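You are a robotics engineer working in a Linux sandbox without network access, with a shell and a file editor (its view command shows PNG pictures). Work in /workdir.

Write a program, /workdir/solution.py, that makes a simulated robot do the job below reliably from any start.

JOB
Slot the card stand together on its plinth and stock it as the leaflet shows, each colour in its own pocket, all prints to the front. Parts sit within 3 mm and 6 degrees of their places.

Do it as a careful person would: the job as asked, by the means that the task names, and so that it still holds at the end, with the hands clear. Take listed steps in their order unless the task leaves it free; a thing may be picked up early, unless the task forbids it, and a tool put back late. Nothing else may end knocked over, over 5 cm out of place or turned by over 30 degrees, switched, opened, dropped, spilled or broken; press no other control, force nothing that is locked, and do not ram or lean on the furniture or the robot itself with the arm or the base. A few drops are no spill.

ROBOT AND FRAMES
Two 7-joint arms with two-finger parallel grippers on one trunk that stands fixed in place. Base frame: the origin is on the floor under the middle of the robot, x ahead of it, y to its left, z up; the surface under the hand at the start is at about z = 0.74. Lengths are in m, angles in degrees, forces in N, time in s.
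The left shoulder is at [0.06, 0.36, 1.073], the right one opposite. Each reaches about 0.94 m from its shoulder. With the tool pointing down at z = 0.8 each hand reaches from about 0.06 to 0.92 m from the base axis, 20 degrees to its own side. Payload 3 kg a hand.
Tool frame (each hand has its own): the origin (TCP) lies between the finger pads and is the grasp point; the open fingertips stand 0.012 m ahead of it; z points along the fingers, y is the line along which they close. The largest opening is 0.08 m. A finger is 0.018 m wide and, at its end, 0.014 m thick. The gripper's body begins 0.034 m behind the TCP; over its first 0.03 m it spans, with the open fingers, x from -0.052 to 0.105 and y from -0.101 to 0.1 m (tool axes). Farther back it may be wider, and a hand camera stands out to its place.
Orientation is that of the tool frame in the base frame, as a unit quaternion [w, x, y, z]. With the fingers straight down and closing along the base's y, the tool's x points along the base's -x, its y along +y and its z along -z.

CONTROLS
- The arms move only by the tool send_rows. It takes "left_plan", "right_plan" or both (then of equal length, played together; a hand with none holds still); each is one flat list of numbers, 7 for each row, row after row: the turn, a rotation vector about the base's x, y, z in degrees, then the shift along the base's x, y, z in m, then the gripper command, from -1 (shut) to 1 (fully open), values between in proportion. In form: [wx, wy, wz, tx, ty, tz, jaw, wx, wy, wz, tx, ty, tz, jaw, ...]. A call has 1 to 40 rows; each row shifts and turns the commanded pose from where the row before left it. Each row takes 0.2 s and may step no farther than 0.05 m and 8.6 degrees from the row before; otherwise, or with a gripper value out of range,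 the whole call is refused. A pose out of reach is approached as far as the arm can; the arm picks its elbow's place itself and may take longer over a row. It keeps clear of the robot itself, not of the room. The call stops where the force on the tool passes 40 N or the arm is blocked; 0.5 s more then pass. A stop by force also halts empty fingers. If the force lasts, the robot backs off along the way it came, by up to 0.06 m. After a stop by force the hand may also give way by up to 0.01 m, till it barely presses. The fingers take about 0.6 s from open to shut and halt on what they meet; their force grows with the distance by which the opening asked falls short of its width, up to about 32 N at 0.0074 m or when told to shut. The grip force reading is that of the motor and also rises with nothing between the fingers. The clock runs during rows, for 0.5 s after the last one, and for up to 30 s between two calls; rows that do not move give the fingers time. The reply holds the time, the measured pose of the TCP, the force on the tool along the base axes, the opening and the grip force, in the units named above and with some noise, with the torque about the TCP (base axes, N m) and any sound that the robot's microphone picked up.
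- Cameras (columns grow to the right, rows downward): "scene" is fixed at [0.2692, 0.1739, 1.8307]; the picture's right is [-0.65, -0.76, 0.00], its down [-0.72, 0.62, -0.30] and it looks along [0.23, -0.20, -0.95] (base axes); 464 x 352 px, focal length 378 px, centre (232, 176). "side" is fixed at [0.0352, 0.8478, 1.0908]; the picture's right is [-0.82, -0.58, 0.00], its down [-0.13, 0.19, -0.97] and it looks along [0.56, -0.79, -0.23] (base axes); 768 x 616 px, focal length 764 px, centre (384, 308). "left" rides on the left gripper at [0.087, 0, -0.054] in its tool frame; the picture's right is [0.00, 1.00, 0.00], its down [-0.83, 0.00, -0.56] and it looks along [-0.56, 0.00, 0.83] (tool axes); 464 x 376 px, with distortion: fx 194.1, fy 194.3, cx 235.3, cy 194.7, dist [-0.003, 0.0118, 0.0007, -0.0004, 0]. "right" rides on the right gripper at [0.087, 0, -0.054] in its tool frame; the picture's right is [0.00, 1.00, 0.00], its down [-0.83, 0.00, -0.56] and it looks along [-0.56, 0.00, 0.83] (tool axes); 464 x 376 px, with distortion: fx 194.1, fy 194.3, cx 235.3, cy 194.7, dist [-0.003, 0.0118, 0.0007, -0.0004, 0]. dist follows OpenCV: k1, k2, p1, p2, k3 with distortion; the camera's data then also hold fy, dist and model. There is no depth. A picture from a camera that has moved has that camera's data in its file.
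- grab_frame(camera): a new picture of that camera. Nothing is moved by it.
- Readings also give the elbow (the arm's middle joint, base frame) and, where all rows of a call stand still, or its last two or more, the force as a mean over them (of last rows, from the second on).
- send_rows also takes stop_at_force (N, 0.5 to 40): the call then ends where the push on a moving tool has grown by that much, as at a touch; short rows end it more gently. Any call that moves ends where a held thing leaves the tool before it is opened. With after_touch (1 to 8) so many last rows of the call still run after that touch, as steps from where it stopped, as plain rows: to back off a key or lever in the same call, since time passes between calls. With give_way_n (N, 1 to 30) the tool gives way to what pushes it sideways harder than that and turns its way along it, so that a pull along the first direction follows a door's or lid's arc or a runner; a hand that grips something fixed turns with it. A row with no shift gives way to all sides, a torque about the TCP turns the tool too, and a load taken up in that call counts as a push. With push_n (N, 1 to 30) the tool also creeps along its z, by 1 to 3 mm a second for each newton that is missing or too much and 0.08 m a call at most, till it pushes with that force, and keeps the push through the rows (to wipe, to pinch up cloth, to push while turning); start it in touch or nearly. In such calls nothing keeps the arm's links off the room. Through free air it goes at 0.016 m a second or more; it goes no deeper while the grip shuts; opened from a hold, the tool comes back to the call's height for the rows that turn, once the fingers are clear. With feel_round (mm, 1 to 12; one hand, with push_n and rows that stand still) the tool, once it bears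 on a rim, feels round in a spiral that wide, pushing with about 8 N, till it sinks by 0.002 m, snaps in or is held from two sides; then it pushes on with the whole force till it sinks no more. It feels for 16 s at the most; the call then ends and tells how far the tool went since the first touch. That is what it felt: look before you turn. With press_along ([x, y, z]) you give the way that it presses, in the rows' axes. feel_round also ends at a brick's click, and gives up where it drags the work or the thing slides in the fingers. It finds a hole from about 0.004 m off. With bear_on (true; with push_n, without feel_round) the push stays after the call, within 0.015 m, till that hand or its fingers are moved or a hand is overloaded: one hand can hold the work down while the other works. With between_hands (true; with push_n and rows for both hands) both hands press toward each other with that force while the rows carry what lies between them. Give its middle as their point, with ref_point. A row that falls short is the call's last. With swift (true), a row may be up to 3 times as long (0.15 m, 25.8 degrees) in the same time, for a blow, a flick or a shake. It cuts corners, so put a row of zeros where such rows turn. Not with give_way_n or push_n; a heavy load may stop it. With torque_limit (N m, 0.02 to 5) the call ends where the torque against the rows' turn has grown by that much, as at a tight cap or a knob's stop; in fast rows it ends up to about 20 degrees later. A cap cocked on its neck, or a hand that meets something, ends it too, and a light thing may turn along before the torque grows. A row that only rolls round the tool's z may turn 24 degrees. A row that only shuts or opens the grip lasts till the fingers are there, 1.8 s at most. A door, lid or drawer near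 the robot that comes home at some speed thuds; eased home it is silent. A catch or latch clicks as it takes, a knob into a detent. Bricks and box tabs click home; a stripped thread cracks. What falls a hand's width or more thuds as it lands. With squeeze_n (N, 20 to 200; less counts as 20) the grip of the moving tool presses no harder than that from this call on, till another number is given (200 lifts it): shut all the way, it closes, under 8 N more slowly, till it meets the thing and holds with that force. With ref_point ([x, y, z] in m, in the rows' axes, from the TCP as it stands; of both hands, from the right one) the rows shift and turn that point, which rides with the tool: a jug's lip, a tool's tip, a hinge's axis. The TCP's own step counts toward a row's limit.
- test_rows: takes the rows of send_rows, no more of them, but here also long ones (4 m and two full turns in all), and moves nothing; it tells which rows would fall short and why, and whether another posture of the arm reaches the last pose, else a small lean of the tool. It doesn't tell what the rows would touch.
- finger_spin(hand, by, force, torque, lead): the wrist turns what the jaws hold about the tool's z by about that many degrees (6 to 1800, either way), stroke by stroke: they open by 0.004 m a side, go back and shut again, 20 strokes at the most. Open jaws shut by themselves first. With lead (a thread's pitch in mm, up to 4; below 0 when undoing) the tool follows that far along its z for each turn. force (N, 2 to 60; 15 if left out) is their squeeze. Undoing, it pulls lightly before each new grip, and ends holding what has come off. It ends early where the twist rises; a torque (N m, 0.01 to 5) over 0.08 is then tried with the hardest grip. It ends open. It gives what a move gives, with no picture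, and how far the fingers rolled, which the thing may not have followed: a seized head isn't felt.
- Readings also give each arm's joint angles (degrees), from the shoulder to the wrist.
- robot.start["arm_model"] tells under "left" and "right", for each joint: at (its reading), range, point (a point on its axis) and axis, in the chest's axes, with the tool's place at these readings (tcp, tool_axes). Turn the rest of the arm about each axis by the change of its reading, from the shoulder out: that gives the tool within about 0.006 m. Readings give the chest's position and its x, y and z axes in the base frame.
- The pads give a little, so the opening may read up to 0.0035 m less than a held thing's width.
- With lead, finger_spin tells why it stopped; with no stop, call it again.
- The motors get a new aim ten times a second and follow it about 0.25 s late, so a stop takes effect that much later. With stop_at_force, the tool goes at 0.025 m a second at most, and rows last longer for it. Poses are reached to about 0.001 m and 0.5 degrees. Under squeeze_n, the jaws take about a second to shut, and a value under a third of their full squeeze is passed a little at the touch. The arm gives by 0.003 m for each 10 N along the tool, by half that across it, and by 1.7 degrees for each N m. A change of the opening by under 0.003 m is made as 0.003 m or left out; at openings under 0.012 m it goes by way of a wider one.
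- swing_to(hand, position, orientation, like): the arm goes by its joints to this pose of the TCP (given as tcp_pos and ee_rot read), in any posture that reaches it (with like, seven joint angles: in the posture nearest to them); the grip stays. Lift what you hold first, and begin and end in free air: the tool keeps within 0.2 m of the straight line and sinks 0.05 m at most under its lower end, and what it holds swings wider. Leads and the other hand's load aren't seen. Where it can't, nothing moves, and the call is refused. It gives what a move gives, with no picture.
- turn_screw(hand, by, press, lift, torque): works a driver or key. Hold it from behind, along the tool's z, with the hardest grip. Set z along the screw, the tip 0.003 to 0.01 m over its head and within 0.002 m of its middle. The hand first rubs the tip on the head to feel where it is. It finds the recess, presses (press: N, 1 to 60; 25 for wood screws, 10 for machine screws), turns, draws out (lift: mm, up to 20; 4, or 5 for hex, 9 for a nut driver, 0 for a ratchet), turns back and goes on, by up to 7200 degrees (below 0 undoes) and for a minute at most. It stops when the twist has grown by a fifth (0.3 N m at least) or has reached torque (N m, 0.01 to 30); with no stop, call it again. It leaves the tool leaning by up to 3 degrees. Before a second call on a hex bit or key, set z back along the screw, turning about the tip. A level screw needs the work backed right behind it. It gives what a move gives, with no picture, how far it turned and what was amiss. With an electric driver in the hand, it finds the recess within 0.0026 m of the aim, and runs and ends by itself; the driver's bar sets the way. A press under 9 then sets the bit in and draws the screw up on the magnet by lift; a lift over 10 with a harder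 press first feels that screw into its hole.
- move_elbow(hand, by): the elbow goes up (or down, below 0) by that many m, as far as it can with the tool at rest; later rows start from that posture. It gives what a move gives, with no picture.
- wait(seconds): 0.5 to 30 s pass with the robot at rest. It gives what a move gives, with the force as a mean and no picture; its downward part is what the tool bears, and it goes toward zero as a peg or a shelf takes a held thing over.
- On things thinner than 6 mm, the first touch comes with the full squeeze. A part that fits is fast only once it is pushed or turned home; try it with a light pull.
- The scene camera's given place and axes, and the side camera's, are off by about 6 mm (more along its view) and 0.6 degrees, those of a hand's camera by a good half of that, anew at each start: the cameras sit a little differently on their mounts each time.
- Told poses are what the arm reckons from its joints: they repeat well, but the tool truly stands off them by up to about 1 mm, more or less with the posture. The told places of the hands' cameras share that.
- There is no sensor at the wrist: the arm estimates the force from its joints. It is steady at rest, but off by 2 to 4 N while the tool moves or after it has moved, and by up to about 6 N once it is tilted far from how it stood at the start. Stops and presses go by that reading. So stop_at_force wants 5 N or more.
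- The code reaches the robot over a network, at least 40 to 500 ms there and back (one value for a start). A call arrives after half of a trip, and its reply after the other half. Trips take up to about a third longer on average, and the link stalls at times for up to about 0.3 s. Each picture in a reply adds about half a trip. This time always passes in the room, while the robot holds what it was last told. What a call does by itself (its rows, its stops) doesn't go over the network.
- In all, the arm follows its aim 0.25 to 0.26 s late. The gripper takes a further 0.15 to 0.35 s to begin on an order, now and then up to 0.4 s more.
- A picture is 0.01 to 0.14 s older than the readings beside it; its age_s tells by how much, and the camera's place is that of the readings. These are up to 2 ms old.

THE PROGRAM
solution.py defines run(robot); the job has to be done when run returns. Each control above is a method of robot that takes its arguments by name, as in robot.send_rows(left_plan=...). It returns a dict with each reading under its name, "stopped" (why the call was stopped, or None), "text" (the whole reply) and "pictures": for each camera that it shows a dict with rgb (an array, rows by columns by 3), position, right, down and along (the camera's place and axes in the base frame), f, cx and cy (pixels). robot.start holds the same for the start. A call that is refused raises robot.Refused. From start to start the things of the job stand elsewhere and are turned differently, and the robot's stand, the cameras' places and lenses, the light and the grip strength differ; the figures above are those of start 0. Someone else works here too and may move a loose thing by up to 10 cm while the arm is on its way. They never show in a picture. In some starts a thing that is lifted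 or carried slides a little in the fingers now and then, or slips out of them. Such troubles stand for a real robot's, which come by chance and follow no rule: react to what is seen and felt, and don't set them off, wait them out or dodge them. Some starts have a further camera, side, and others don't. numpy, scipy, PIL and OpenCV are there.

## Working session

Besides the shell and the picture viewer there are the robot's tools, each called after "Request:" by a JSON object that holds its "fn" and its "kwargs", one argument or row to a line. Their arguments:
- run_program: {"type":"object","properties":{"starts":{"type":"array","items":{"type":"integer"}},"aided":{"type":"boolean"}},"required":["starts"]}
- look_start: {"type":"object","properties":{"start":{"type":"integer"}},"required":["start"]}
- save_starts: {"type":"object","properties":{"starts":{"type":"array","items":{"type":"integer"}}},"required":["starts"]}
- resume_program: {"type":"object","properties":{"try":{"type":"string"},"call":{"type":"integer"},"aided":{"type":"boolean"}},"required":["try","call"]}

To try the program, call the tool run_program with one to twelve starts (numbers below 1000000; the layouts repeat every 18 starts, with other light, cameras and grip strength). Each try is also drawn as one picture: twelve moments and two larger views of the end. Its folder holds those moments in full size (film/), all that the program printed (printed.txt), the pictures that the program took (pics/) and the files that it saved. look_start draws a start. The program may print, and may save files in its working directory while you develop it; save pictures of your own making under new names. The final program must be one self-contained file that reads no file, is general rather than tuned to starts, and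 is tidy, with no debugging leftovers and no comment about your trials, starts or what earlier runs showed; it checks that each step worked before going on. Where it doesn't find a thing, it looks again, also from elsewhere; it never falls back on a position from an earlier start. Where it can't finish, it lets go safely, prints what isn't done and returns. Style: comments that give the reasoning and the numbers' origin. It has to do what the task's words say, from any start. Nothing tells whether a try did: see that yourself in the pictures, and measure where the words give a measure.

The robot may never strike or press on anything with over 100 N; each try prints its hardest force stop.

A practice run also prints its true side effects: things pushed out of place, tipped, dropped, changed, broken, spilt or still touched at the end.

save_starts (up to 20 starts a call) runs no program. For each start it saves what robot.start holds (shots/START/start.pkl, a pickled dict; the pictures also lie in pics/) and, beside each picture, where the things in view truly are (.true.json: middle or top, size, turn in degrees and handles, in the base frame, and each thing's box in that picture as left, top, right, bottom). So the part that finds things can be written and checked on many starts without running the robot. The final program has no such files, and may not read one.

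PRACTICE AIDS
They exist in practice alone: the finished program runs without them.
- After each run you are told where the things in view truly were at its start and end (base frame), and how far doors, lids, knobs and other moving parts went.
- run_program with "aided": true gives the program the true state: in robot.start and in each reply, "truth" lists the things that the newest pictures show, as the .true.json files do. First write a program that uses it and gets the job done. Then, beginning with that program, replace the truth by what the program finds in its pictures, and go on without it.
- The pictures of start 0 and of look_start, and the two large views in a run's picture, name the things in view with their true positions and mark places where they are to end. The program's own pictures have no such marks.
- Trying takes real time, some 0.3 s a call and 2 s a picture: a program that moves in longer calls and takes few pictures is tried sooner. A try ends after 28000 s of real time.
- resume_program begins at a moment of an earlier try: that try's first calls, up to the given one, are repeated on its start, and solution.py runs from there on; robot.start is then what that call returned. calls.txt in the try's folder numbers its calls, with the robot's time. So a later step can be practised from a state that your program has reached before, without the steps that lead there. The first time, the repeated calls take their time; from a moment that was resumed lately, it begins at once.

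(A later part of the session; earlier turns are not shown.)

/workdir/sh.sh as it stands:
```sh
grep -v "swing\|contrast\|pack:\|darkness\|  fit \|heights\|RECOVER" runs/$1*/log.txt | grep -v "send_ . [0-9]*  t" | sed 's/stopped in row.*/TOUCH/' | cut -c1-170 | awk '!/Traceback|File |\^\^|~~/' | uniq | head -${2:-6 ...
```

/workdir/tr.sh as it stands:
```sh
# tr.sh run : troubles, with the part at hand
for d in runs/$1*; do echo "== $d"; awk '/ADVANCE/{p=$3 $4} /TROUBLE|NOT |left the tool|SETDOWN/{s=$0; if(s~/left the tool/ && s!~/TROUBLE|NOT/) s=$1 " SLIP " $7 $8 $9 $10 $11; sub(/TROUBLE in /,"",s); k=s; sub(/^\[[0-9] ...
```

Request:
{"fn": "run_program", "kwargs": {
  "starts": [76,77,78,79,80,81,82,83,84,85,86,87]
}}

```text
start 76: the program ran to its end; ended at 2067 s after 1039 calls; force stops 0; side effects: none; picture: runs/038_start76/film.png
truly, at the start (base frame, m): card stand plinth middle [0.472, -0.012, 0.748], turned -88.0 degrees; price sign middle [0.31, 0.23, 0.77], turned -78.0 degrees; low cross board middle [0.354, 0.239, 0.777], turned -78.0 degrees; cross board middle [0.398, 0.248, 0.792], turned -78.0 degrees; cross board middle [0.442, 0.258, 0.792], turned -78.0 degrees; tall cross board middle [0.486, 0.267, 0.797], turned -78.0 degrees; stepped cheek middle [0.53, 0.276, 0.802], turned -78.0 degrees; stepped cheek middle [0.574, 0.285, 0.802], turned -78.0 degrees; pocket shelf middle [0.293, -0.37, 0.778], turned 79.0 degrees; pocket shelf middle [0.359, -0.321, 0.778], turned -90.0 degrees; pocket shelf middle [0.418, -0.322, 0.778], turned -90.0 degrees; note card pack middle [0.615, -0.512, 0.752], turned -136.0 degrees; note card pack middle [0.678, -0.275, 0.752], turned 70.0 degrees; note card pack middle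 [0.476, -0.378, 0.798], turned -90.0 degrees; note card pack middle [0.675, -0.382, 0.752], turned 69.0 degrees; note card pack middle [0.53, -0.204, 0.798], turned 104.0 degrees
truly, at the end (base frame, m): card stand plinth middle [0.472, -0.013, 0.748], turned -88.0 degrees; price sign middle [0.399, -0.015, 0.767], turned -88.0 degrees; low cross board middle [0.43, -0.014, 0.787], turned -88.0 degrees; cross board middle [0.465, -0.013, 0.802], turned -88.0 degrees; cross board middle [0.502, -0.011, 0.832], turned -88.0 degrees; tall cross board middle [0.538, -0.01, 0.867], turned -88.0 degrees; stepped cheek middle [0.486, -0.082, 0.799], turned 2.0 degrees; stepped cheek middle [0.481, 0.058, 0.799], turned 2.0 degrees; pocket shelf middle [0.447, -0.013, 0.812], turned -88.0 degrees; pocket shelf middle [0.52, -0.01, 0.872], turned 92.0 degrees; pocket shelf middle [0.484, -0.012, 0.842], turned 92.0 degrees; note card pack middle [0.446, 0.031, 0.837], turned -88.0 degrees; note card pack middle [0.449, -0.057, 0.837], turned -88.0 degrees; note card pack middle [0.482, 0.032, 0.867], turned -88.0 degrees; note card pack middle [0.485, -0.056, 0.867], turned -88.0 degrees; note card pack middle [0.519, 0.033, 0.897], turned -88.0 degrees

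start 77: the program ran to its end; ended at 1331 s after 686 calls; force stops 0; side effects: none; picture: runs/038_start77/film.png
truly, at the start (base frame, m): card stand plinth middle [0.457, -0.013, 0.748], turned -92.0 degrees; price sign middle [0.316, 0.361, 0.77], turned -100.0 degrees; low cross board middle [0.36, 0.353, 0.777], turned -100.0 degrees; cross board middle [0.404, 0.346, 0.792], turned -100.0 degrees; cross board middle [0.449, 0.338, 0.792], turned -100.0 degrees; tall cross board middle [0.493, 0.33, 0.797], turned -100.0 degrees; stepped cheek middle [0.537, 0.322, 0.802], turned -100.0 degrees; stepped cheek middle [0.582, 0.314, 0.802], turned -100.0 degrees; pocket shelf middle [0.295, -0.26, 0.778], turned -90.0 degrees; pocket shelf middle [0.354, -0.26, 0.778], turned -90.0 degrees; pocket shelf middle [0.413, -0.26, 0.778], turned -90.0 degrees; note card pack middle [0.543, -0.445, 0.752], turned -151.0 degrees; note card pack middle [0.568, -0.195, 0.798], turned 90.0 degrees; note card pack middle [0.395, -0.415, 0.79], turned 42.0 degrees; note card pack middle [0.652, -0.329, 0.79], turned 127.0 degrees; note card pack middle [0.528, -0.204, 0.798], turned -90.0 degrees
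truly, at the end (base frame, m): card stand plinth middle [0.458, -0.014, 0.748], turned -92.0 degrees; price sign middle [0.384, -0.011, 0.767], turned -92.0 degrees; low cross board middle [0.415, -0.012, 0.787], turned -92.0 degrees; cross board middle [0.451, -0.014, 0.802], turned -92.0 degrees; cross board middle [0.487, -0.015, 0.832], turned -92.0 degrees; tall cross board middle [0.523, -0.016, 0.867], turned -92.0 degrees; stepped cheek middle [0.467, -0.084, 0.799], turned -2.0 degrees; stepped cheek middle [0.471, 0.056, 0.799], turned -2.0 degrees; pocket shelf middle [0.505, -0.016, 0.872], turned -92.0 degrees; pocket shelf middle [0.469, -0.013, 0.842], turned 88.0 degrees; pocket shelf middle [0.434, -0.014, 0.812], turned -92.0 degrees; note card pack middle [0.434, 0.032, 0.837], turned -92.0 degrees; note card pack middle [0.431, -0.057, 0.837], turned -91.0 degrees; note card pack middle [0.471, 0.03, 0.867], turned -92.0 degrees; note card pack middle [0.468, -0.058, 0.867], turned -93.0 degrees; note card pack middle [0.506, 0.028, 0.897], turned -91.0 degrees

start 78: the program ran to its end; ended at 1012 s after 640 calls; force stops 0; side effects: none; picture: runs/038_start78/film.png
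truly, at the start (base frame, m): card stand plinth middle [0.571, 0.018, 0.748], turned -87.0 degrees; price sign middle [0.414, 0.271, 0.77], turned -74.0 degrees; low cross board middle [0.457, 0.283, 0.777], turned -74.0 degrees; cross board middle [0.5, 0.296, 0.792], turned -74.0 degrees; cross board middle [0.544, 0.308, 0.792], turned -74.0 degrees; tall cross board middle [0.587, 0.321, 0.797], turned -74.0 degrees; stepped cheek middle [0.63, 0.333, 0.802], turned -74.0 degrees; stepped cheek middle [0.673, 0.346, 0.802], turned -74.0 degrees; pocket shelf middle [0.395, -0.26, 0.778], turned -90.0 degrees; pocket shelf middle [0.454, -0.26, 0.778], turned -90.0 degrees; pocket shelf middle [0.513, -0.26, 0.778], turned -90.0 degrees; note card pack middle [0.746, -0.39, 0.79], turned 136.0 degrees; note card pack middle [0.766, -0.283, 0.79], turned 149.0 degrees; note card pack middle [0.572, -0.316, 0.798], turned -90.0 degrees; note card pack middle [0.724, -0.161, 0.796], turned -163.0 degrees; note card pack middle [0.628, -0.204, 0.798], turned -90.0 degrees
truly, at the end (base frame, m): card stand plinth middle [0.57, 0.018, 0.748], turned -87.0 degrees; price sign middle [0.496, 0.014, 0.767], turned -87.0 degrees; low cross board middle [0.527, 0.015, 0.787], turned -87.0 degrees; cross board middle [0.563, 0.017, 0.802], turned -87.0 degrees; cross board middle [0.6, 0.019, 0.832], turned -87.0 degrees; tall cross board middle [0.635, 0.021, 0.867], turned -87.0 degrees; stepped cheek middle [0.585, -0.052, 0.799], turned 3.0 degrees; stepped cheek middle [0.578, 0.088, 0.799], turned 3.0 degrees; pocket shelf middle [0.546, 0.017, 0.812], turned 93.0 degrees; pocket shelf middle [0.617, 0.021, 0.872], turned -87.0 degrees; pocket shelf middle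 [0.582, 0.019, 0.842], turned -87.0 degrees; note card pack middle [0.543, 0.06, 0.837], turned -87.0 degrees; note card pack middle [0.548, -0.028, 0.837], turned -87.0 degrees; note card pack middle [0.58, 0.062, 0.867], turned -88.0 degrees; note card pack middle [0.583, -0.026, 0.867], turned -87.0 degrees; note card pack middle [0.615, 0.064, 0.897], turned -87.0 degrees

start 79: the program ran to its end; ended at 1375 s after 634 calls; force stops 0; side effects: none; picture: runs/038_start79/film.png
truly, at the start (base frame, m): card stand plinth middle [0.458, -0.002, 0.748], turned -102.0 degrees; price sign middle [0.315, 0.293, 0.77], turned -76.0 degrees; low cross board middle [0.358, 0.304, 0.777], turned -76.0 degrees; cross board middle [0.402, 0.314, 0.792], turned -76.0 degrees; cross board middle [0.446, 0.325, 0.792], turned -76.0 degrees; tall cross board middle [0.489, 0.336, 0.797], turned -76.0 degrees; stepped cheek middle [0.533, 0.347, 0.802], turned -76.0 degrees; stepped cheek middle [0.577, 0.357, 0.802], turned -76.0 degrees; pocket shelf middle [0.295, -0.31, 0.778], turned -90.0 degrees; pocket shelf middle [0.354, -0.31, 0.778], turned -90.0 degrees; pocket shelf middle [0.413, -0.31, 0.778], turned -90.0 degrees; note card pack middle [0.539, -0.397, 0.798], turned 96.0 degrees; note card pack middle [0.587, -0.335, 0.798], turned -81.0 degrees; note card pack middle [0.472, -0.366, 0.798], turned -90.0 degrees; note card pack middle [0.738, -0.367, 0.79], turned 32.0 degrees; note card pack middle [0.528, -0.254, 0.798], turned -90.0 degrees
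truly, at the end (base frame, m): card stand plinth middle [0.458, -0.002, 0.748], turned -102.0 degrees; price sign middle [0.386, 0.013, 0.767], turned -102.0 degrees; low cross board middle [0.416, 0.006, 0.787], turned -102.0 degrees; cross board middle [0.451, -0.001, 0.802], turned -103.0 degrees; cross board middle [0.486, -0.009, 0.832], turned -102.0 degrees; tall cross board middle [0.522, -0.017, 0.867], turned -102.0 degrees; stepped cheek middle [0.454, -0.074, 0.799], turned -12.0 degrees; stepped cheek middle [0.484, 0.063, 0.799], turned -12.0 degrees; pocket shelf middle [0.469, -0.005, 0.842], turned 78.0 degrees; pocket shelf middle [0.504, -0.014, 0.872], turned 78.0 degrees; pocket shelf middle [0.434, 0.003, 0.812], turned -103.0 degrees; note card pack middle [0.443, 0.044, 0.837], turned -102.0 degrees; note card pack middle [0.423, -0.042, 0.837], turned -102.0 degrees; note card pack middle [0.478, 0.036, 0.867], turned -102.0 degrees; note card pack middle [0.459, -0.048, 0.867], turned -103.0 degrees; note card pack middle [0.514, 0.027, 0.897], turned -102.0 degrees

start 80: the program ran to its end; ended at 853 s after 528 calls; force stops 0; side effects: none; picture: runs/038_start80/film.png
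truly, at the start (base frame, m): card stand plinth middle [0.457, 0.035, 0.748], turned -95.0 degrees; price sign middle [0.324, 0.374, 0.77], turned -91.0 degrees; low cross board middle [0.369, 0.373, 0.777], turned -91.0 degrees; cross board middle [0.414, 0.372, 0.792], turned -91.0 degrees; cross board middle [0.459, 0.371, 0.792], turned -91.0 degrees; tall cross board middle [0.504, 0.369, 0.797], turned -91.0 degrees; stepped cheek middle [0.549, 0.368, 0.802], turned -91.0 degrees; stepped cheek middle [0.594, 0.367, 0.802], turned -91.0 degrees; pocket shelf middle [0.288, -0.308, 0.778], turned -89.0 degrees; pocket shelf middle [0.354, -0.26, 0.778], turned -90.0 degrees; pocket shelf middle [0.417, -0.24, 0.778], turned -79.0 degrees; note card pack middle [0.547, -0.447, 0.79], turned -71.0 degrees; note card pack middle [0.67, -0.212, 0.752], turned 98.0 degrees; note card pack middle [0.472, -0.316, 0.798], turned -90.0 degrees; note card pack middle [0.551, -0.111, 0.79], turned 180.0 degrees; note card pack middle [0.528, -0.204, 0.798], turned -90.0 degrees
truly, at the end (base frame, m): card stand plinth middle [0.467, 0.01, 0.748], turned -95.0 degrees; price sign middle [0.324, 0.374, 0.77], turned -91.0 degrees; low cross board middle [0.425, 0.014, 0.788], turned -94.0 degrees; cross board middle [0.581, 0.141, 0.751], turned 173.0 degrees; cross board middle [0.459, 0.371, 0.792], turned -91.0 degrees; tall cross board middle [0.504, 0.369, 0.797], turned -91.0 degrees; stepped cheek middle [0.473, -0.059, 0.805], turned -5.0 degrees; stepped cheek middle [0.484, 0.079, 0.8], turned -5.0 degrees; pocket shelf middle [0.288, -0.308, 0.778], turned -89.0 degrees; pocket shelf middle [0.354, -0.26, 0.778], turned -90.0 degrees; pocket shelf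 middle [0.417, -0.24, 0.778], turned -79.0 degrees; note card pack middle [0.547, -0.447, 0.79], turned -71.0 degrees; note card pack middle [0.67, -0.212, 0.752], turned 98.0 degrees; note card pack middle [0.472, -0.316, 0.798], turned -90.0 degrees; note card pack middle [0.551, -0.111, 0.79], turned 180.0 degrees; note card pack middle [0.528, -0.204, 0.798], turned -90.0 degrees
Stopped, since there is no way to grasp the board 2. Not done: price sign, board 2, board 3, board 4, shelf 1, shelf 2, shelf 3, pink pack, red pack, yellow pack, green pack, blue pack, purple pack.

start 81: the program ran to its end; ended at 1198 s after 633 calls; force stops 0; side effects: none; picture: runs/038_start81/film.png
truly, at the start (base frame, m): card stand plinth middle [0.514, 0.102, 0.748], turned -87.0 degrees; price sign middle [0.358, 0.397, 0.77], turned -99.0 degrees; low cross board middle [0.403, 0.39, 0.777], turned -99.0 degrees; cross board middle [0.447, 0.383, 0.792], turned -99.0 degrees; cross board middle [0.492, 0.376, 0.792], turned -99.0 degrees; tall cross board middle [0.536, 0.369, 0.797], turned -99.0 degrees; stepped cheek middle [0.581, 0.362, 0.802], turned -99.0 degrees; stepped cheek middle [0.625, 0.356, 0.802], turned -99.0 degrees; pocket shelf middle [0.329, -0.284, 0.778], turned 105.0 degrees; pocket shelf middle [0.404, -0.26, 0.778], turned -90.0 degrees; pocket shelf middle [0.463, -0.26, 0.778], turned -90.0 degrees; note card pack middle [0.552, -0.443, 0.79], turned -148.0 degrees; note card pack middle [0.642, -0.18, 0.798], turned 139.0 degrees; note card pack middle [0.522, -0.316, 0.798], turned -90.0 degrees; note card pack middle [0.653, -0.297, 0.798], turned 14.0 degrees; note card pack middle [0.578, -0.204, 0.798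], turned -90.0 degrees
truly, at the end (base frame, m): card stand plinth middle [0.512, 0.102, 0.748], turned -87.0 degrees; price sign middle [0.438, 0.098, 0.767], turned -87.0 degrees; low cross board middle [0.469, 0.1, 0.787], turned -87.0 degrees; cross board middle [0.505, 0.101, 0.802], turned -87.0 degrees; cross board middle [0.541, 0.103, 0.832], turned -87.0 degrees; tall cross board middle [0.577, 0.105, 0.867], turned -87.0 degrees; stepped cheek middle [0.527, 0.032, 0.799], turned 3.0 degrees; stepped cheek middle [0.52, 0.172, 0.799], turned 3.0 degrees; pocket shelf middle [0.487, 0.1, 0.812], turned -87.0 degrees; pocket shelf middle [0.559, 0.104, 0.872], turned 93.0 degrees; pocket shelf middle [0.523, 0.102, 0.842], turned -87.0 degrees; note card pack middle [0.485, 0.144, 0.837], turned -87.0 degrees; note card pack middle [0.49, 0.055, 0.837], turned -88.0 degrees; note card pack middle [0.522, 0.147, 0.867], turned -87.0 degrees; note card pack middle [0.525, 0.059, 0.867], turned -87.0 degrees; note card pack middle [0.557, 0.147, 0.897], turned -88.0 degrees

start 82: the program ran to its end; ended at 1200 s after 697 calls; force stops 0; side effects: none; picture: runs/038_start82/film.png
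truly, at the start (base frame, m): card stand plinth middle [0.508, 0.081, 0.748], turned -93.0 degrees; price sign middle [0.382, 0.449, 0.77], turned -100.0 degrees; low cross board middle [0.427, 0.441, 0.777], turned -100.0 degrees; cross board middle [0.471, 0.434, 0.792], turned -100.0 degrees; cross board middle [0.515, 0.426, 0.792], turned -100.0 degrees; tall cross board middle [0.56, 0.419, 0.797], turned -100.0 degrees; stepped cheek middle [0.604, 0.411, 0.802], turned -100.0 degrees; stepped cheek middle [0.648, 0.404, 0.802], turned -100.0 degrees; pocket shelf middle [0.319, -0.251, 0.777], turned -106.0 degrees; pocket shelf middle [0.404, -0.21, 0.778], turned -90.0 degrees; pocket shelf middle [0.463, -0.21, 0.778], turned -90.0 degrees; note card pack middle [0.579, -0.221, 0.798], turned -107.0 degrees; note card pack middle [0.619, -0.06, 0.79], turned 4.0 degrees; note card pack middle [0.522, -0.266, 0.798], turned -90.0 degrees; note card pack middle [0.704, -0.221, 0.756], turned 142.0 degrees; note card pack middle [0.592, -0.132, 0.798], turned -153.0 degrees
truly, at the end (base frame, m): card stand plinth middle [0.509, 0.081, 0.748], turned -93.0 degrees; price sign middle [0.434, 0.084, 0.767], turned -93.0 degrees; low cross board middle [0.466, 0.083, 0.787], turned -93.0 degrees; cross board middle [0.502, 0.081, 0.802], turned -93.0 degrees; cross board middle [0.538, 0.079, 0.832], turned -93.0 degrees; tall cross board middle [0.574, 0.077, 0.867], turned -93.0 degrees; stepped cheek middle [0.516, 0.01, 0.799], turned -3.0 degrees; stepped cheek middle [0.523, 0.15, 0.799], turned -3.0 degrees; pocket shelf middle [0.484, 0.081, 0.812], turned 87.0 degrees; pocket shelf middle [0.556, 0.079, 0.872], turned -93.0 degrees; pocket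 shelf middle [0.52, 0.08, 0.842], turned -93.0 degrees; note card pack middle [0.486, 0.126, 0.837], turned -94.0 degrees; note card pack middle [0.482, 0.037, 0.837], turned -91.0 degrees; note card pack middle [0.522, 0.124, 0.867], turned -93.0 degrees; note card pack middle [0.517, 0.037, 0.867], turned -93.0 degrees; note card pack middle [0.557, 0.123, 0.897], turned -93.0 degrees

start 83: the program ran to its end; ended at 1366 s after 749 calls; force stops 0; side effects: none; picture: runs/038_start83/film.png
truly, at the start (base frame, m): card stand plinth middle [0.508, 0.077, 0.748], turned -92.0 degrees; price sign middle [0.371, 0.397, 0.77], turned -105.0 degrees; low cross board middle [0.415, 0.385, 0.777], turned -105.0 degrees; cross board middle [0.458, 0.374, 0.792], turned -105.0 degrees; cross board middle [0.502, 0.362, 0.792], turned -105.0 degrees; tall cross board middle [0.545, 0.35, 0.797], turned -105.0 degrees; stepped cheek middle [0.589, 0.339, 0.802], turned -105.0 degrees; stepped cheek middle [0.632, 0.327, 0.802], turned -105.0 degrees; pocket shelf middle [0.345, -0.21, 0.778], turned -90.0 degrees; pocket shelf middle [0.404, -0.21, 0.778], turned -90.0 degrees; pocket shelf middle [0.463, -0.21, 0.778], turned -90.0 degrees; note card pack middle [0.555, -0.375, 0.765], turned -55.0 degrees; note card pack middle [0.641, -0.176, 0.798], turned 122.0 degrees; note card pack middle [0.457, -0.4, 0.752], turned 163.0 degrees; note card pack middle [0.77, -0.279, 0.79], turned -70.0 degrees; note card pack middle [0.578, -0.154, 0.798], turned -90.0 degrees
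truly, at the end (base frame, m): card stand plinth middle [0.508, 0.076, 0.748], turned -92.0 degrees; price sign middle [0.434, 0.078, 0.767], turned -92.0 degrees; low cross board middle [0.464, 0.077, 0.787], turned 89.0 degrees; cross board middle [0.501, 0.076, 0.802], turned 89.0 degrees; cross board middle [0.537, 0.075, 0.832], turned 88.0 degrees; tall cross board middle [0.573, 0.074, 0.867], turned 89.0 degrees; stepped cheek middle [0.517, 0.006, 0.799], turned -2.0 degrees; stepped cheek middle [0.52, 0.146, 0.799], turned -2.0 degrees; pocket shelf middle [0.519, 0.076, 0.842], turned 88.0 degrees; pocket shelf middle [0.555, 0.076, 0.872], turned -91.0 degrees; pocket shelf middle [0.483, 0.077, 0.812], turned -91.0 degrees; note card pack middle [0.484, 0.121, 0.837], turned -91.0 degrees; note card pack middle [0.482, 0.032, 0.837], turned -92.0 degrees; note card pack middle [0.52, 0.12, 0.867], turned -91.0 degrees; note card pack middle [0.519, 0.031, 0.867], turned -92.0 degrees; note card pack middle [0.556, 0.118, 0.897], turned -91.0 degrees

start 84: the program ran to its end; ended at 1012 s after 624 calls; force stops 0; side effects: none; picture: runs/038_start84/film.png
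truly, at the start (base frame, m): card stand plinth middle [0.57, -0.022, 0.748], turned -84.0 degrees; price sign middle [0.435, 0.31, 0.77], turned -100.0 degrees; low cross board middle [0.479, 0.302, 0.777], turned -100.0 degrees; cross board middle [0.523, 0.294, 0.792], turned -100.0 degrees; cross board middle [0.568, 0.286, 0.792], turned -100.0 degrees; tall cross board middle [0.612, 0.278, 0.797], turned -100.0 degrees; stepped cheek middle [0.656, 0.27, 0.802], turned -100.0 degrees; stepped cheek middle [0.7, 0.263, 0.802], turned -100.0 degrees; pocket shelf middle [0.395, -0.31, 0.778], turned -90.0 degrees; pocket shelf middle [0.454, -0.31, 0.778], turned -90.0 degrees; pocket shelf middle [0.513, -0.31, 0.778], turned -90.0 degrees; note card pack middle [0.669, -0.458, 0.79], turned -157.0 degrees; note card pack middle [0.739, -0.328, 0.79], turned -100.0 degrees; note card pack middle [0.558, -0.473, 0.79], turned -146.0 degrees; note card pack middle [0.648, -0.355, 0.798], turned -131.0 degrees; note card pack middle [0.615, -0.132, 0.764], turned 7.0 degrees
truly, at the end (base frame, m): card stand plinth middle [0.57, -0.022, 0.748], turned -84.0 degrees; price sign middle [0.496, -0.029, 0.767], turned -84.0 degrees; low cross board middle [0.527, -0.026, 0.787], turned 96.0 degrees; cross board middle [0.563, -0.023, 0.802], turned 96.0 degrees; cross board middle [0.599, -0.019, 0.832], turned -84.0 degrees; tall cross board middle [0.635, -0.015, 0.867], turned -84.0 degrees; stepped cheek middle [0.589, -0.09, 0.799], turned 6.0 degrees; stepped cheek middle [0.574, 0.049, 0.799], turned 6.0 degrees; pocket shelf middle [0.546, -0.023, 0.812], turned 96.0 degrees; pocket shelf middle [0.617, -0.017, 0.872], turned -84.0 degrees; pocket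 shelf middle [0.581, -0.02, 0.842], turned -84.0 degrees; note card pack middle [0.541, 0.018, 0.837], turned -84.0 degrees; note card pack middle [0.549, -0.07, 0.837], turned -83.0 degrees; note card pack middle [0.576, 0.023, 0.867], turned -83.0 degrees; note card pack middle [0.586, -0.065, 0.867], turned -84.0 degrees; note card pack middle [0.613, 0.026, 0.897], turned -85.0 degrees

start 85: the program ran to its end; ended at 378 s after 199 calls; force stops 0; side effects: none; picture: runs/038_start85/film.png
truly, at the start (base frame, m): card stand plinth middle [0.516, 0.065, 0.748], turned -90.0 degrees; price sign middle [0.387, 0.319, 0.77], turned -77.0 degrees; low cross board middle [0.431, 0.329, 0.777], turned -77.0 degrees; cross board middle [0.475, 0.339, 0.792], turned -77.0 degrees; cross board middle [0.519, 0.349, 0.792], turned -77.0 degrees; tall cross board middle [0.563, 0.359, 0.797], turned -77.0 degrees; stepped cheek middle [0.607, 0.369, 0.802], turned -77.0 degrees; stepped cheek middle [0.65, 0.378, 0.802], turned -77.0 degrees; pocket shelf middle [0.304, -0.164, 0.774], turned -97.0 degrees; pocket shelf middle [0.404, -0.21, 0.778], turned -90.0 degrees; pocket shelf middle [0.463, -0.21, 0.778], turned -90.0 degrees; note card pack middle [0.598, -0.399, 0.752], turned -133.0 degrees; note card pack middle [0.701, -0.143, 0.768], turned -89.0 degrees; note card pack middle [0.522, -0.266, 0.798], turned -90.0 degrees; note card pack middle [0.733, -0.25, 0.79], turned 60.0 degrees; note card pack middle [0.578, -0.154, 0.798], turned -90.0 degrees
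truly, at the end (base frame, m): card stand plinth middle [0.516, 0.065, 0.748], turned -90.0 degrees; price sign middle [0.387, 0.319, 0.77], turned -77.0 degrees; low cross board middle [0.431, 0.329, 0.777], turned -77.0 degrees; cross board middle [0.475, 0.339, 0.792], turned -77.0 degrees; cross board middle [0.519, 0.349, 0.792], turned -77.0 degrees; tall cross board middle [0.561, 0.358, 0.798], turned -77.0 degrees; stepped cheek middle [0.527, -0.005, 0.799], turned 0.0 degrees; stepped cheek middle [0.678, 0.242, 0.749], turned 152.0 degrees; pocket shelf middle [0.304, -0.164, 0.774], turned -97.0 degrees; pocket shelf middle [0.404, -0.21, 0.778], turned -90.0 degrees; pocket shelf middle [0.463, -0.21, 0.778], turned -90.0 degrees; note card pack middle [0.598, -0.399, 0.752], turned -133.0 degrees; note card pack middle [0.701, -0.143, 0.768], turned -89.0 degrees; note card pack middle [0.522, -0.266, 0.798], turned -90.0 degrees; note card pack middle [0.733, -0.25, 0.79], turned 60.0 degrees; note card pack middle [0.578, -0.154, 0.798], turned -90.0 degrees
Stopped, since there is no way to grasp the cheek 2. Not done: price sign, board 1, board 2, board 3, board 4, cheek 2, shelf 1, shelf 2, shelf 3, pink pack, red pack, yellow pack, green pack, blue pack, purple pack.

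start 86: the program ran to its end; ended at 1020 s after 640 calls; force stops 0; side effects: none; picture: runs/038_start86/film.png
truly, at the start (base frame, m): card stand plinth middle [0.602, 0.127, 0.748], turned -89.0 degrees; price sign middle [0.461, 0.448, 0.77], turned -105.0 degrees; low cross board middle [0.504, 0.437, 0.777], turned -105.0 degrees; cross board middle [0.548, 0.425, 0.792], turned -105.0 degrees; cross board middle [0.591, 0.413, 0.792], turned -105.0 degrees; tall cross board middle [0.635, 0.401, 0.797], turned -105.0 degrees; stepped cheek middle [0.678, 0.389, 0.802], turned -105.0 degrees; stepped cheek middle [0.721, 0.377, 0.802], turned -105.0 degrees; pocket shelf middle [0.445, -0.21, 0.778], turned -90.0 degrees; pocket shelf middle [0.496, -0.255, 0.778], turned 88.0 degrees; pocket shelf middle [0.563, -0.21, 0.778], turned -90.0 degrees; note card pack middle [0.678, -0.266, 0.798], turned -90.0 degrees; note card pack middle [0.753, -0.095, 0.798], turned -170.0 degrees; note card pack middle [0.622, -0.266, 0.798], turned -90.0 degrees; note card pack middle [0.75, -0.223, 0.798], turned 110.0 degrees; note card pack middle [0.678, -0.154, 0.798], turned -90.0 degrees
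truly, at the end (base frame, m): card stand plinth middle [0.601, 0.127, 0.748], turned -89.0 degrees; price sign middle [0.527, 0.125, 0.767], turned -89.0 degrees; low cross board middle [0.559, 0.126, 0.787], turned -89.0 degrees; cross board middle [0.595, 0.126, 0.802], turned -89.0 degrees; cross board middle [0.631, 0.127, 0.832], turned -89.0 degrees; tall cross board middle [0.667, 0.128, 0.867], turned -89.0 degrees; stepped cheek middle [0.614, 0.057, 0.799], turned 1.0 degrees; stepped cheek middle [0.611, 0.197, 0.799], turned 1.0 degrees; pocket shelf middle [0.613, 0.127, 0.842], turned 91.0 degrees; pocket shelf middle [0.649, 0.128, 0.872], turned 91.0 degrees; pocket shelf middle [0.576, 0.127, 0.812], turned -89.0 degrees; note card pack middle [0.577, 0.17, 0.837], turned -89.0 degrees; note card pack middle [0.578, 0.081, 0.837], turned -89.0 degrees; note card pack middle [0.611, 0.171, 0.867], turned -88.0 degrees; note card pack middle [0.614, 0.082, 0.867], turned -90.0 degrees; note card pack middle [0.649, 0.172, 0.897], turned -88.0 degrees

start 87: the program ran to its end; ended at 895 s after 528 calls; force stops 0; side effects: none; picture: runs/038_start87/film.png
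truly, at the start (base frame, m): card stand plinth middle [0.5, -0.017, 0.748], turned -106.0 degrees; price sign middle [0.38, 0.258, 0.77], turned -92.0 degrees; low cross board middle [0.425, 0.256, 0.777], turned -92.0 degrees; cross board middle [0.47, 0.254, 0.792], turned -92.0 degrees; cross board middle [0.515, 0.252, 0.792], turned -92.0 degrees; tall cross board middle [0.56, 0.25, 0.797], turned -92.0 degrees; stepped cheek middle [0.605, 0.248, 0.802], turned -92.0 degrees; stepped cheek middle [0.65, 0.246, 0.802], turned -92.0 degrees; pocket shelf middle [0.345, -0.31, 0.778], turned -90.0 degrees; pocket shelf middle [0.404, -0.31, 0.778], turned -90.0 degrees; pocket shelf middle [0.463, -0.31, 0.778], turned -90.0 degrees; note card pack middle [0.578, -0.366, 0.798], turned -90.0 degrees; note card pack middle [0.65, -0.219, 0.798], turned -47.0 degrees; note card pack middle [0.522, -0.366, 0.798], turned -90.0 degrees; note card pack middle [0.725, -0.383, 0.752], turned -127.0 degrees; note card pack middle [0.578, -0.254, 0.798], turned -90.0 degrees
truly, at the end (base frame, m): card stand plinth middle [0.5, -0.017, 0.748], turned -106.0 degrees; price sign middle [0.429, 0.003, 0.767], turned -106.0 degrees; low cross board middle [0.459, -0.006, 0.787], turned -106.0 degrees; cross board middle [0.494, -0.016, 0.802], turned -106.0 degrees; cross board middle [0.528, -0.026, 0.832], turned -106.0 degrees; tall cross board middle [0.563, -0.036, 0.867], turned -106.0 degrees; stepped cheek middle [0.492, -0.088, 0.799], turned -16.0 degrees; stepped cheek middle [0.53, 0.047, 0.799], turned -16.0 degrees; pocket shelf middle [0.476, -0.01, 0.812], turned 74.0 degrees; pocket shelf middle [0.546, -0.03, 0.872], turned 74.0 degrees; pocket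 shelf middle [0.511, -0.021, 0.842], turned -106.0 degrees; note card pack middle [0.578, -0.366, 0.798], turned -90.0 degrees; note card pack middle [0.701, -0.187, 0.756], turned -61.0 degrees; note card pack middle [0.522, -0.366, 0.798], turned -90.0 degrees; note card pack middle [0.725, -0.383, 0.752], turned -127.0 degrees; note card pack middle [0.454, -0.346, 0.798], turned -150.0 degrees
Stopped, since there is no way to grasp the yellow pack. Not done: pink pack, red pack, yellow pack, green pack, blue pack, purple pack.
```

```bash
cd /workdir
bash tr.sh 038 170 22
```

```text
== runs/038_start76
cheek2 [103] SLIP [454.6-285.4891.7]F
cheek2 [103] post_watcher : stopped (left hand): the held thing left the tool
board2 [215] inspect : the board 2 does not show clearly
board2 [258] next_move : there is no way to grasp the board 2
board2 [277] SLIP [398.2248.5865.5]F[-0.2,
board2 [277] pick : stopped in row 4 (left hand): the held thing left the tool
yellowpack [588]   SETDOWN green pack [ 0.41 -0.24  0.8 ] [0. 0. 1.]
yellowpack [590] SLIP [500.8-209.8913.2]F
yellowpack [590] set_down : stopped (right hand): the held thing left the tool
yellowpack [613]   SETDOWN yellow pack [ 0.41 -0.27  0.76] [0. 1. 0.]
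yellowpack [632] SLIP [388.-257.5808.3]F
yellowpack [632] pick : stopped in row 4 (right hand): the held thing left the tool
yellowpack [657]   SETDOWN yellow pack [ 0.56 -0.31  0.8 ] [0. 0. 1.]
yellowpack [683]   SETDOWN blue pack [ 0.46 -0.28  0.8 ] [0. 0. 1.]
yellowpack [701]   SETDOWN yellow pack [ 0.53 -0.39  0.79] [-1.  0.  0.]
yellowpack [724]   SETDOWN yellow pack [ 0.53 -0.39  0.8 ] [0. 0. 1.]
bluepack [778] SLIP [455.1-286.4873.7]F
bluepack [778] pick : stopped in row 5 (right hand): the held thing left the tool
redpack [847]   SETDOWN red pack [ 0.46 -0.34  0.8 ] [0. 0. 1.]
redpack [873]   SETDOWN red pack [ 0.58 -0.36  0.79] [1. 0. 0.]
redpack [894]   SETDOWN red pack [ 0.58 -0.36  0.8 ] [0. 0. 1.]
purplepack [987]   SETDOWN purple pack [ 0.46 -0.36  0.8 ] [0. 0. 1.]
== runs/038_start77
pricesign [367]   SETDOWN price sign [0.37 0.17 0.74] [0. 0. 1.]
pinkpack [480]   SETDOWN pink pack [ 0.53 -0.34  0.8 ] [0. 0. 1.]
pinkpack [493] pick : the pink pack has been moved
== runs/038_start78
== runs/038_start79
pricesign [384] pick : there is no free way for the right hand
pricesign [393]   SETDOWN price sign [0.59 0.17 0.74] [0. 0. 1.]
== runs/038_start80
cheek1 [78] SLIP [500.6-38.4868.7]F[-0.2,
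cheek1 [78] insert : stopped in row 1 (left hand): the held thing left the tool
board2 [234] insert : the board 2 does not go in
board2 [347]   SETDOWN board 2 [0.43 0.2  0.74] [0. 0. 1.]
board2 [410] insert : the board 2 does not go in
board2 [474]   SETDOWN board 2 [0.58 0.18 0.74] [0. 0. 1.]
board2 [499] next_move : there is no way to grasp the board 2
== runs/038_start81
redpack [512] SLIP [656.3-258.8927.7]F
redpack [512] insert : stopped (right hand): the held thing left the tool
== runs/038_start82
redpack [525]   SETDOWN red pack [ 0.62 -0.28  0.8 ] [0. 0. 1.]
redpack [548]   SETDOWN red pack [ 0.38 -0.27  0.79] [-1.  0.  0.]
redpack [567]   SETDOWN red pack [ 0.62 -0.28  0.8 ] [0. 0. 1.]
== runs/038_start83
shelf2 [286] SLIP [404.6-210.2836.]
shelf2 [286] pick : stopped in row 5 (right hand): the held thing left the tool
pinkpack [504]   SETDOWN pink pack [ 0.46 -0.25  0.8 ] [0. 0. 1.]
bluepack [600]   SETDOWN blue pack [ 0.49 -0.3   0.8 ] [0. 0. 1.]
purplepack [697] SLIP [529.9-152.7882.1]F
purplepack [697] pick : stopped in row 5 (right hand): the held thing left the tool
== runs/038_start84
cheek1 [70]   SETDOWN green pack [0.43 0.14 0.79] [0. 0. 1.]
== runs/038_start85
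cheek2 [106] SLIP [651.5319.963.7]F[0.8,
cheek2 [106] insert : stopped (left hand): the held thing left the tool
cheek2 [130]   SETDOWN cheek 2 [0.65 0.2  0.74] [0. 0. 1.]
cheek2 [167] next_move : there is no way to grasp the cheek 2
== runs/038_start86
== runs/038_start87
cheek1 [68] SLIP [600.3119.8961.6]F[-1.3,
cheek1 [68] insert : stopped (left hand): the held thing left the tool
pricesign [404] pick : there is no free way for the right hand
yellowpack [450] SLIP [650.-218.996.6]F
yellowpack [450] insert : stopped in row 4 (right hand): the held thing left the tool
yellowpack [472]   SETDOWN purple pack [ 0.47 -0.24  0.8 ] [0. 0. 1.]
yellowpack [491]   SETDOWN green pack [ 0.46 -0.34  0.8 ] [0. 0. 1.]
yellowpack [504] next_move : there is no way to grasp the yellow pack
```

```bash
cd /workdir; bash sh.sh 038_start80 400 | head -90 | cut -c1-170
```

```text
[52]    FIND pink pack True (array([ 548.5 , -447.53,  790.13]), array([-0.  ,  0.01,  1.  ]))
[52]    FIND red pack True (array([ 552.2 , -111.49,  790.44]), array([-0.,  0.,  1.]))
[52]    FIND yellow pack True (array([ 671.21, -211.65,  752.49]), array([0.01, 1.  , 0.  ]))
[52]    FIND green pack True (array([ 529.06, -204.36,  798.42]), array([0., 0., 1.]))
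[52]    FIND blue pack True (array([ 473.13, -316.56,  798.5 ]), array([-0.  ,  0.01,  1.  ]))
[52]    FIND purple pack True (array([ 473.41, -204.96,  798.11]), array([0.  , 0.01, 1.  ]))
[52]    FIND shelf 1 True (array([ 418.01, -240.42,  778.15]), array([-0.  ,  0.01,  1.  ]))
[52]    FIND shelf 2 True (array([ 355.11, -260.42,  778.32]), array([-0.  ,  0.01,  1.  ]))
[52]    FIND shelf 3 True (array([ 289.71, -308.43,  778.73]), array([ 0.  , -0.03,  1.  ]))
[56] ADVANCE cheek 1
[56]   inspect cheek 1 left
[58]   pick cheek 1 left cost 0.9 w 5 open 15 at [ 0.  36.  85.3] dir [ 0.  0. -1.] lean [-0.  0. -1.]
[66]    send_ l 8 {'stop_at_force': 9} t 148.0 [549.  332.  833.1] F [-0.9, 0.3, 1.7] gap 15.2 
[67]    send_ l 1 {'squeeze_n': 200} t 149.0 [548.9 332.  833.3] F [-1.4, 0.3, 1.8] gap 5.0 
[77]   RIVAL cheek 1 [ -0.04   1.97 -28.01   5.14   0.02  -0.23]
[77]    REL cheek 1 [-0.    2.5   5.32  4.76  0.13  0.17] eye [271.55  -1.67 234.71]
[78] TROUBLE in insert : TOUCH
[80] ADVANCE cheek 1
[80]   SEARCH cheek 1
[88]   inspect cheek 1 left
[92]   SEARCH base plinth
[101]   SEARCH cheek 1
[115] ADVANCE cheek 2
[115]   inspect cheek 2 left
[119]   pick cheek 2 left cost 0.7 w 5 open 23 at [ 0.  36.  85.3] dir [ 0.  0. -1.] lean [ 0. -0. -1.]
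[124]    send_ l 8 {'stop_at_force': 9} t 254.8 [594.  331.2 832.7] F [0.6, 0.9, 2.4] gap 23.2 
[125]    send_ l 1 {'squeeze_n': 200} t 256.0 [594.  331.2 832.8] F [0.2, 0.8, 1.9] gap 5.0 
[136]    REL cheek 2 [-0.26  0.45 32.98 -0.55  0.11 -0.05] eye [131.93  -2.8  233.46]
[138]    send_ l 3 {'stop_at_force': 9} t 273.3 [507.7 101.  850.6] F [-0.2, 0.8, 0.9] gap 5.0 
[140]    REL cheek 2 [-0.38 -1.73 19.95 -0.33  0.24 -0.09] eye [131.99  -2.82 233.69]
[142]    send_ l 13 {'stop_at_force': 9} t 278.3 [509.3 100.7 829.7] F [-1.3, 0.0, 1.4] gap 5.0 TOUCH
[146]    REL cheek 2 [-0.01  0.01 -0.01 -0.04 -0.03 -0.14] eye [132.09  -2.89 233.47]
[146] ADVANCE board 1
[146]   inspect board 1 right
[152]   pick board 1 right cost 3.8 w 5 open 15 at [ 0.  0. 59.] dir [-0.  0. -1.] lean [ 0. -0. -1.]
[157]    send_ r 9 {'stop_at_force': 9} t 300.9 [369.1 372.7 807.4] F [1.5, 0.3, 2.6] gap 15.5 
[158]    send_ r 1 {'squeeze_n': 200} t 302.1 [369.1 372.7 807.5] F [1.6, 0.4, 2.6] gap 4.3 
[170]    REL board 1 [-0.17 -0.03 45.5  -0.11  0.34 -0.01] eye [-11.18 250.4  277.96]
[172]    send_ r 2 {'stop_at_force': 9} t 321.7 [412.2  39.1 851. ] F [0.4, -1.2, 1.3] gap 4.3 
[174]    REL board 1 [-0.13 -1.73 32.95  0.01 -0.19 -0.  ] eye [-10.97 250.24 278.1 ]
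[176]    send_ r 20 {'stop_at_force': 9} t 327.9 [414.4  40.4 820.1] F [0.1, -0.8, 2.3] gap 4.3 TOUCH
[180]    REL board 1 [-0.06 -0.46 -0.01  1.18 -0.15 -0.08] eye [-10.78 249.85 277.73]
[180] ADVANCE board 2
[180]   inspect board 2 left
[182]   pick board 2 left cost 1.4 w 5 open 23 at [ 0.  0. 77.] dir [-0.  0. -1.] lean [-0.  0. -1.]
[187]    send_ l 9 {'stop_at_force': 9} t 349.6 [414.4 371.  824.6] F [0.9, -0.3, 2.2] gap 23.2 
[188]    send_ l 1 {'squeeze_n': 200} t 350.8 [414.3 371.1 824.3] F [0.5, -0.4, 2.2] gap 5.0 
[203]    REL board 2 [-0.34 -0.34 76.29 -0.47  0.13  0.08] eye [ 65.78 277.38 289.99]
[205]    send_ l 10 {'stop_at_force': 9} t 378.7 [448.7  36.6 879. ] F [-0.2, 0.5, 1.1] gap 5.0 TOUCH
[208]    REL board 2 [ 2.11 -1.61 50.42 -0.17 -2.38 -0.01] eye [ 65.85 277.76 290.14]
[210]    send_ l 30 {'stop_at_force': 9} t 383.3 [449.9  36.3 879.5] F [-1.0, 1.3, 0.8] gap 5.0 TOUCH
[212]    REL board 2 [ 2.84 -0.29 44.15 -0.21 -2.33 -0.18] eye [ 65.48 277.75 289.95]
[215]    REL board 2 [ 2.31 -0.51 50.34 -0.44 -1.81 -0.15] eye [ 65.35 277.88 289.7 ]
[217]    send_ l 30 {'stop_at_force': 9} t 389.1 [449.7  36.4 879.4] F [-0.3, 1.6, 0.3] gap 5.0 TOUCH
[219]    REL board 2 [ 2.94 -0.26 44.14 -0.13 -2.02 -0.11] eye [ 65.29 278.08 289.71]
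[222]    REL board 2 [ 2.04 -0.78 49.95 -0.48 -1.55 -0.11] eye [ 65.45 278.12 289.53]
[224]    send_ l 30 {'stop_at_force': 9} t 394.6 [449.5  35.9 879.3] F [0.2, 1.0, 1.0] gap 5.0 TOUCH
[226]    REL board 2 [ 2.73 -0.51 43.93 -0.19 -1.82 -0.11] eye [ 65.01 278.35 289.55]
[229]    REL board 2 [ 2.22 -0.96 50.06 -0.54 -1.49 -0.16] eye [ 65.08 278.52 289.31]
[231]    send_ l 30 {'stop_at_force': 9} t 400.0 [449.   36.  879.4] F [0.5, 0.5, 0.9] gap 5.0 TOUCH
[233]    REL board 2 [ 2.62 -0.79 43.96 -0.11 -1.62 -0.09] eye [ 64.81 278.61 289.43]
[234] TROUBLE in insert : the board 2 does not go in
[235] ADVANCE board 2
[245]    REL board 2 [ 0.18 -0.18 75.91  0.16 -0.49 -0.06] eye [ 65.8  278.08 286.75]
[247]    send_ l 10 {'stop_at_force': 9} t 419.4 [448.   36.6 879. ] F [0.2, 1.4, 0.8] gap 5.0 TOUCH
[250]    REL board 2 [ 2.27 -2.01 49.2  -0.12 -1.92 -0.09] eye [ 65.98 278.47 286.85]
[252]    send_ l 30 {'stop_at_force': 9} t 423.9 [449.4  36.2 880.1] F [-0.4, -0.2, 1.5] gap 5.0 TOUCH
[254]    REL board 2 [ 1.38 -0.22 44.58  0.   -1.2  -0.12] eye [ 65.34 278.61 287.12]
[257]    REL board 2 [ 1.6  -0.24 50.55 -0.12 -1.31 -0.09] eye [ 64.97 278.68 286.8 ]
[259]    send_ l 30 {'stop_at_force': 9} t 429.4 [449.8  35.1 880.3] F [-0.6, 1.3, 2.6] gap 5.0 TOUCH
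[261]    REL board 2 [ 1.83  0.51 44.81  0.01 -0.87 -0.29] eye [ 65.25 279.2  287.31]
[261]   TAPS board 2 46.3
[263]    send_ l 28 {'stop_at_force': 9} t 433.0 [450.2  35.3 879.8] F [-0.7, 0.7, 0.3] gap 5.0 TOUCH
[265]    send_ l 28 {'stop_at_force': 9} t 435.9 [449.2  35.3 879.5] F [0.1, -0.1, -0.8] gap 5.0 TOUCH
[267]    send_ l 28 {'stop_at_force': 9} t 438.9 [449.2  35.4 879.7] F [0.2, 0.9, -0.3] gap 5.0 TOUCH
[269]    send_ l 28 {'stop_at_force': 9} t 441.7 [450.6  35.3 879.8] F [-1.3, 1.1, -0.2] gap 5.0 TOUCH
[271]    send_ l 28 {'stop_at_force': 9} t 444.5 [447.9  35.8 879.2] F [-1.0, 0.2, 0.4] gap 5.0 TOUCH
[273]    send_ l 28 {'stop_at_force': 9} t 447.3 [449.2  35.2 879.2] F [-0.9, 1.0, 0.1] gap 5.0 TOUCH
[275]    send_ l 28 {'stop_at_force': 9} t 450.3 [449.5  36.5 877.9] F [-0.3, 1.9, 1.3] gap 5.0 TOUCH
[277]    send_ l 28 {'stop_at_force': 9} t 453.1 [450.5  35.1 878.5] F [-0.1, 0.1, -1.2] gap 5.0 TOUCH
[279]    send_ l 28 {'stop_at_force': 9} t 459.0 [449.1  36.6 849.5] F [-1.2, 0.1, 0.8] gap 5.0 TOUCH
[279]   TAPS board 2 14.0
[281]    send_ l 12 {'stop_at_force': 9} t 461.7 [448.3  35.9 849.2] F [-1.1, 0.3, 0.0] gap 5.0 TOUCH
[283]    send_ l 12 {'stop_at_force': 9} t 464.4 [448.6  37.  849.4] F [-0.5, 1.0, 0.5] gap 5.0 TOUCH
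[285]    send_ l 12 {'stop_at_force': 9} t 467.1 [448.7  34.9 849.2] F [-0.2, 0.5, 0.3] gap 5.0 TOUCH
[287]    send_ l 12 {'stop_at_force': 9} t 470.0 [448.7  37.9 849.3] F [-0.7, -0.5, 0.3] gap 5.0 TOUCH
[289]    send_ l 12 {'stop_at_force': 9} t 472.7 [448.2  34.5 849.2] F [-1.0, 0.1, -0.1] gap 5.0 TOUCH
[291]    send_ l 12 {'stop_at_force': 9} t 475.6 [448.8  38.6 849.4] F [-0.1, -0.6, 0.1] gap 5.0 TOUCH
[293]    send_ l 12 {'stop_at_force': 9} t 478.2 [448.3  33.8 849.6] F [-0.1, 1.2, 0.4] gap 5.0 TOUCH
[295]    send_ l 12 {'stop_at_force': 9} t 481.1 [449.2  40.  849.3] F [-0.1, -0.3, 0.5] gap 5.0 TOUCH
```

```bash
cd /workdir; bash sh.sh 038_start85 400 | tail -42 | cut -c1-190
```

```text
[94]    REL cheek 1 [-0.01  0.   -0.    0.12  0.17  0.01] eye [245.06 -84.47 238.79]
[94] ADVANCE cheek 2
[94]   inspect cheek 2 left
[97]   pick cheek 2 left cost 0.6 w 5 open 23 at [ 0.  36.  85.3] dir [ 0.  0. -1.] lean [-0.  0. -1.]
[102]    send_ l 8 {'stop_at_force': 9} t 201.1 [657.3 344.3 834.7] F [0.7, 1.4, 0.5] gap 22.9 
[103]    send_ l 1 {'squeeze_n': 200} t 202.3 [657.2 344.4 834.6] F [0.6, 1.3, 0.3] gap 5.1 
[106] TROUBLE in insert : stopped (left hand): the held thing left the tool
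[108] ADVANCE cheek 2
[108]   SEARCH cheek 2
[117]    FIND cheek 2 True (array([603.31, 346.95, 786.11]), array([-0.75, -0.  ,  0.67]))
[117]   inspect cheek 2 left
[121]   pick cheek 2 left cost 5.3 w 47 open 65 at [-14.39  44.45  80.  ] dir [ 0.87 -0.   -0.5 ] lean [-0.2  -0.06 -0.98]
[127]    send_ l 15 {'stop_at_force': 7} t 243.6 [605.5 302.1 810.8] F [0.9, -0.1, 0.9] gap 64.9 
[129]    send_ l 1 {'squeeze_n': 200} t 246.3 [605.4 302.5 810.7] F [0.6, 0.4, 0.6] gap 46.0 
[130]   SETDOWN cheek 2 [0.65 0.2  0.74] [0. 0. 1.]
[141]    send_ l 19 {'stop_at_force': 9} t 266.8 [606.2 205.7 819.1] F [0.0, 1.5, 2.6] gap 46.0 TOUCH
[143] ADVANCE cheek 2
[143]   inspect cheek 2 left
[153]   SEARCH cheek 2
[162]    FIND cheek 2 True (array([676.97, 242.19, 749.8 ]), array([-1.  ,  0.05,  0.07]))
[167] TROUBLE in next_move : there is no way to grasp the cheek 2
[167] ADVANCE cheek 2
[167] TROUBLE in next_move : there is no way to grasp the cheek 2
[167]   inspect cheek 2 left
[173] TROUBLE in next_move : there is no way to grasp the cheek 2
[173] ADVANCE cheek 2
[173] TROUBLE in next_move : there is no way to grasp the cheek 2
[173]   inspect cheek 2 left
[179] TROUBLE in next_move : there is no way to grasp the cheek 2
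[179] ADVANCE cheek 2
[179] TROUBLE in next_move : there is no way to grasp the cheek 2
[179]   inspect cheek 2 left
[185] TROUBLE in next_move : there is no way to grasp the cheek 2
[185] ADVANCE cheek 2
[185] TROUBLE in next_move : there is no way to grasp the cheek 2
[185]   inspect cheek 2 left
[191] TROUBLE in next_move : there is no way to grasp the cheek 2
[191] ADVANCE cheek 2
[191] TROUBLE in next_move : there is no way to grasp the cheek 2
[191]   inspect cheek 2 left
[197] TROUBLE in next_move : there is no way to grasp the cheek 2
[199] END 659.4010834693909
```

```bash
cd /workdir; bash sh.sh 038_start87 400 | tail -42 | cut -c1-190
```

```text
[499] ADVANCE yellow pack
[499]   inspect yellow pack right
[504]     writing yellow pack 1 0.0
[504]     writing yellow pack -1 0.18
[504]   LABEL yellow pack True 0 -0.1
[504] TROUBLE in next_move : there is no way to grasp the yellow pack
[504] ADVANCE yellow pack
[504] TROUBLE in next_move : there is no way to grasp the yellow pack
[504]   inspect yellow pack right
[508]     writing yellow pack 1 0.14
[508]     writing yellow pack -1 -0.0
[508]   LABEL yellow pack True 0 -0.1
[508] TROUBLE in next_move : there is no way to grasp the yellow pack
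[508] ADVANCE yellow pack
[508] TROUBLE in next_move : there is no way to grasp the yellow pack
[508]   inspect yellow pack right
[512]     writing yellow pack 1 0.15
[512]     writing yellow pack -1 0.0
[512]   LABEL yellow pack True 0 -0.1
[512] TROUBLE in next_move : there is no way to grasp the yellow pack
[512] ADVANCE yellow pack
[512] TROUBLE in next_move : there is no way to grasp the yellow pack
[512]   inspect yellow pack right
[516]     writing yellow pack 1 0.16
[516]     writing yellow pack -1 0.0
[516]   LABEL yellow pack True 0 -0.1
[516] TROUBLE in next_move : there is no way to grasp the yellow pack
[516] ADVANCE yellow pack
[516] TROUBLE in next_move : there is no way to grasp the yellow pack
[516]   inspect yellow pack right
[520]     writing yellow pack 1 0.16
[520]     writing yellow pack -1 0.0
[520]   LABEL yellow pack True 0 -0.1
[520] TROUBLE in next_move : there is no way to grasp the yellow pack
[520] ADVANCE yellow pack
[520] TROUBLE in next_move : there is no way to grasp the yellow pack
[520]   inspect yellow pack right
[524]     writing yellow pack 1 0.17
[524]     writing yellow pack -1 0.0
[524]   LABEL yellow pack True 0 -0.1
[524] TROUBLE in next_move : there is no way to grasp the yellow pack
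[528] END 1464.9741706848145
```

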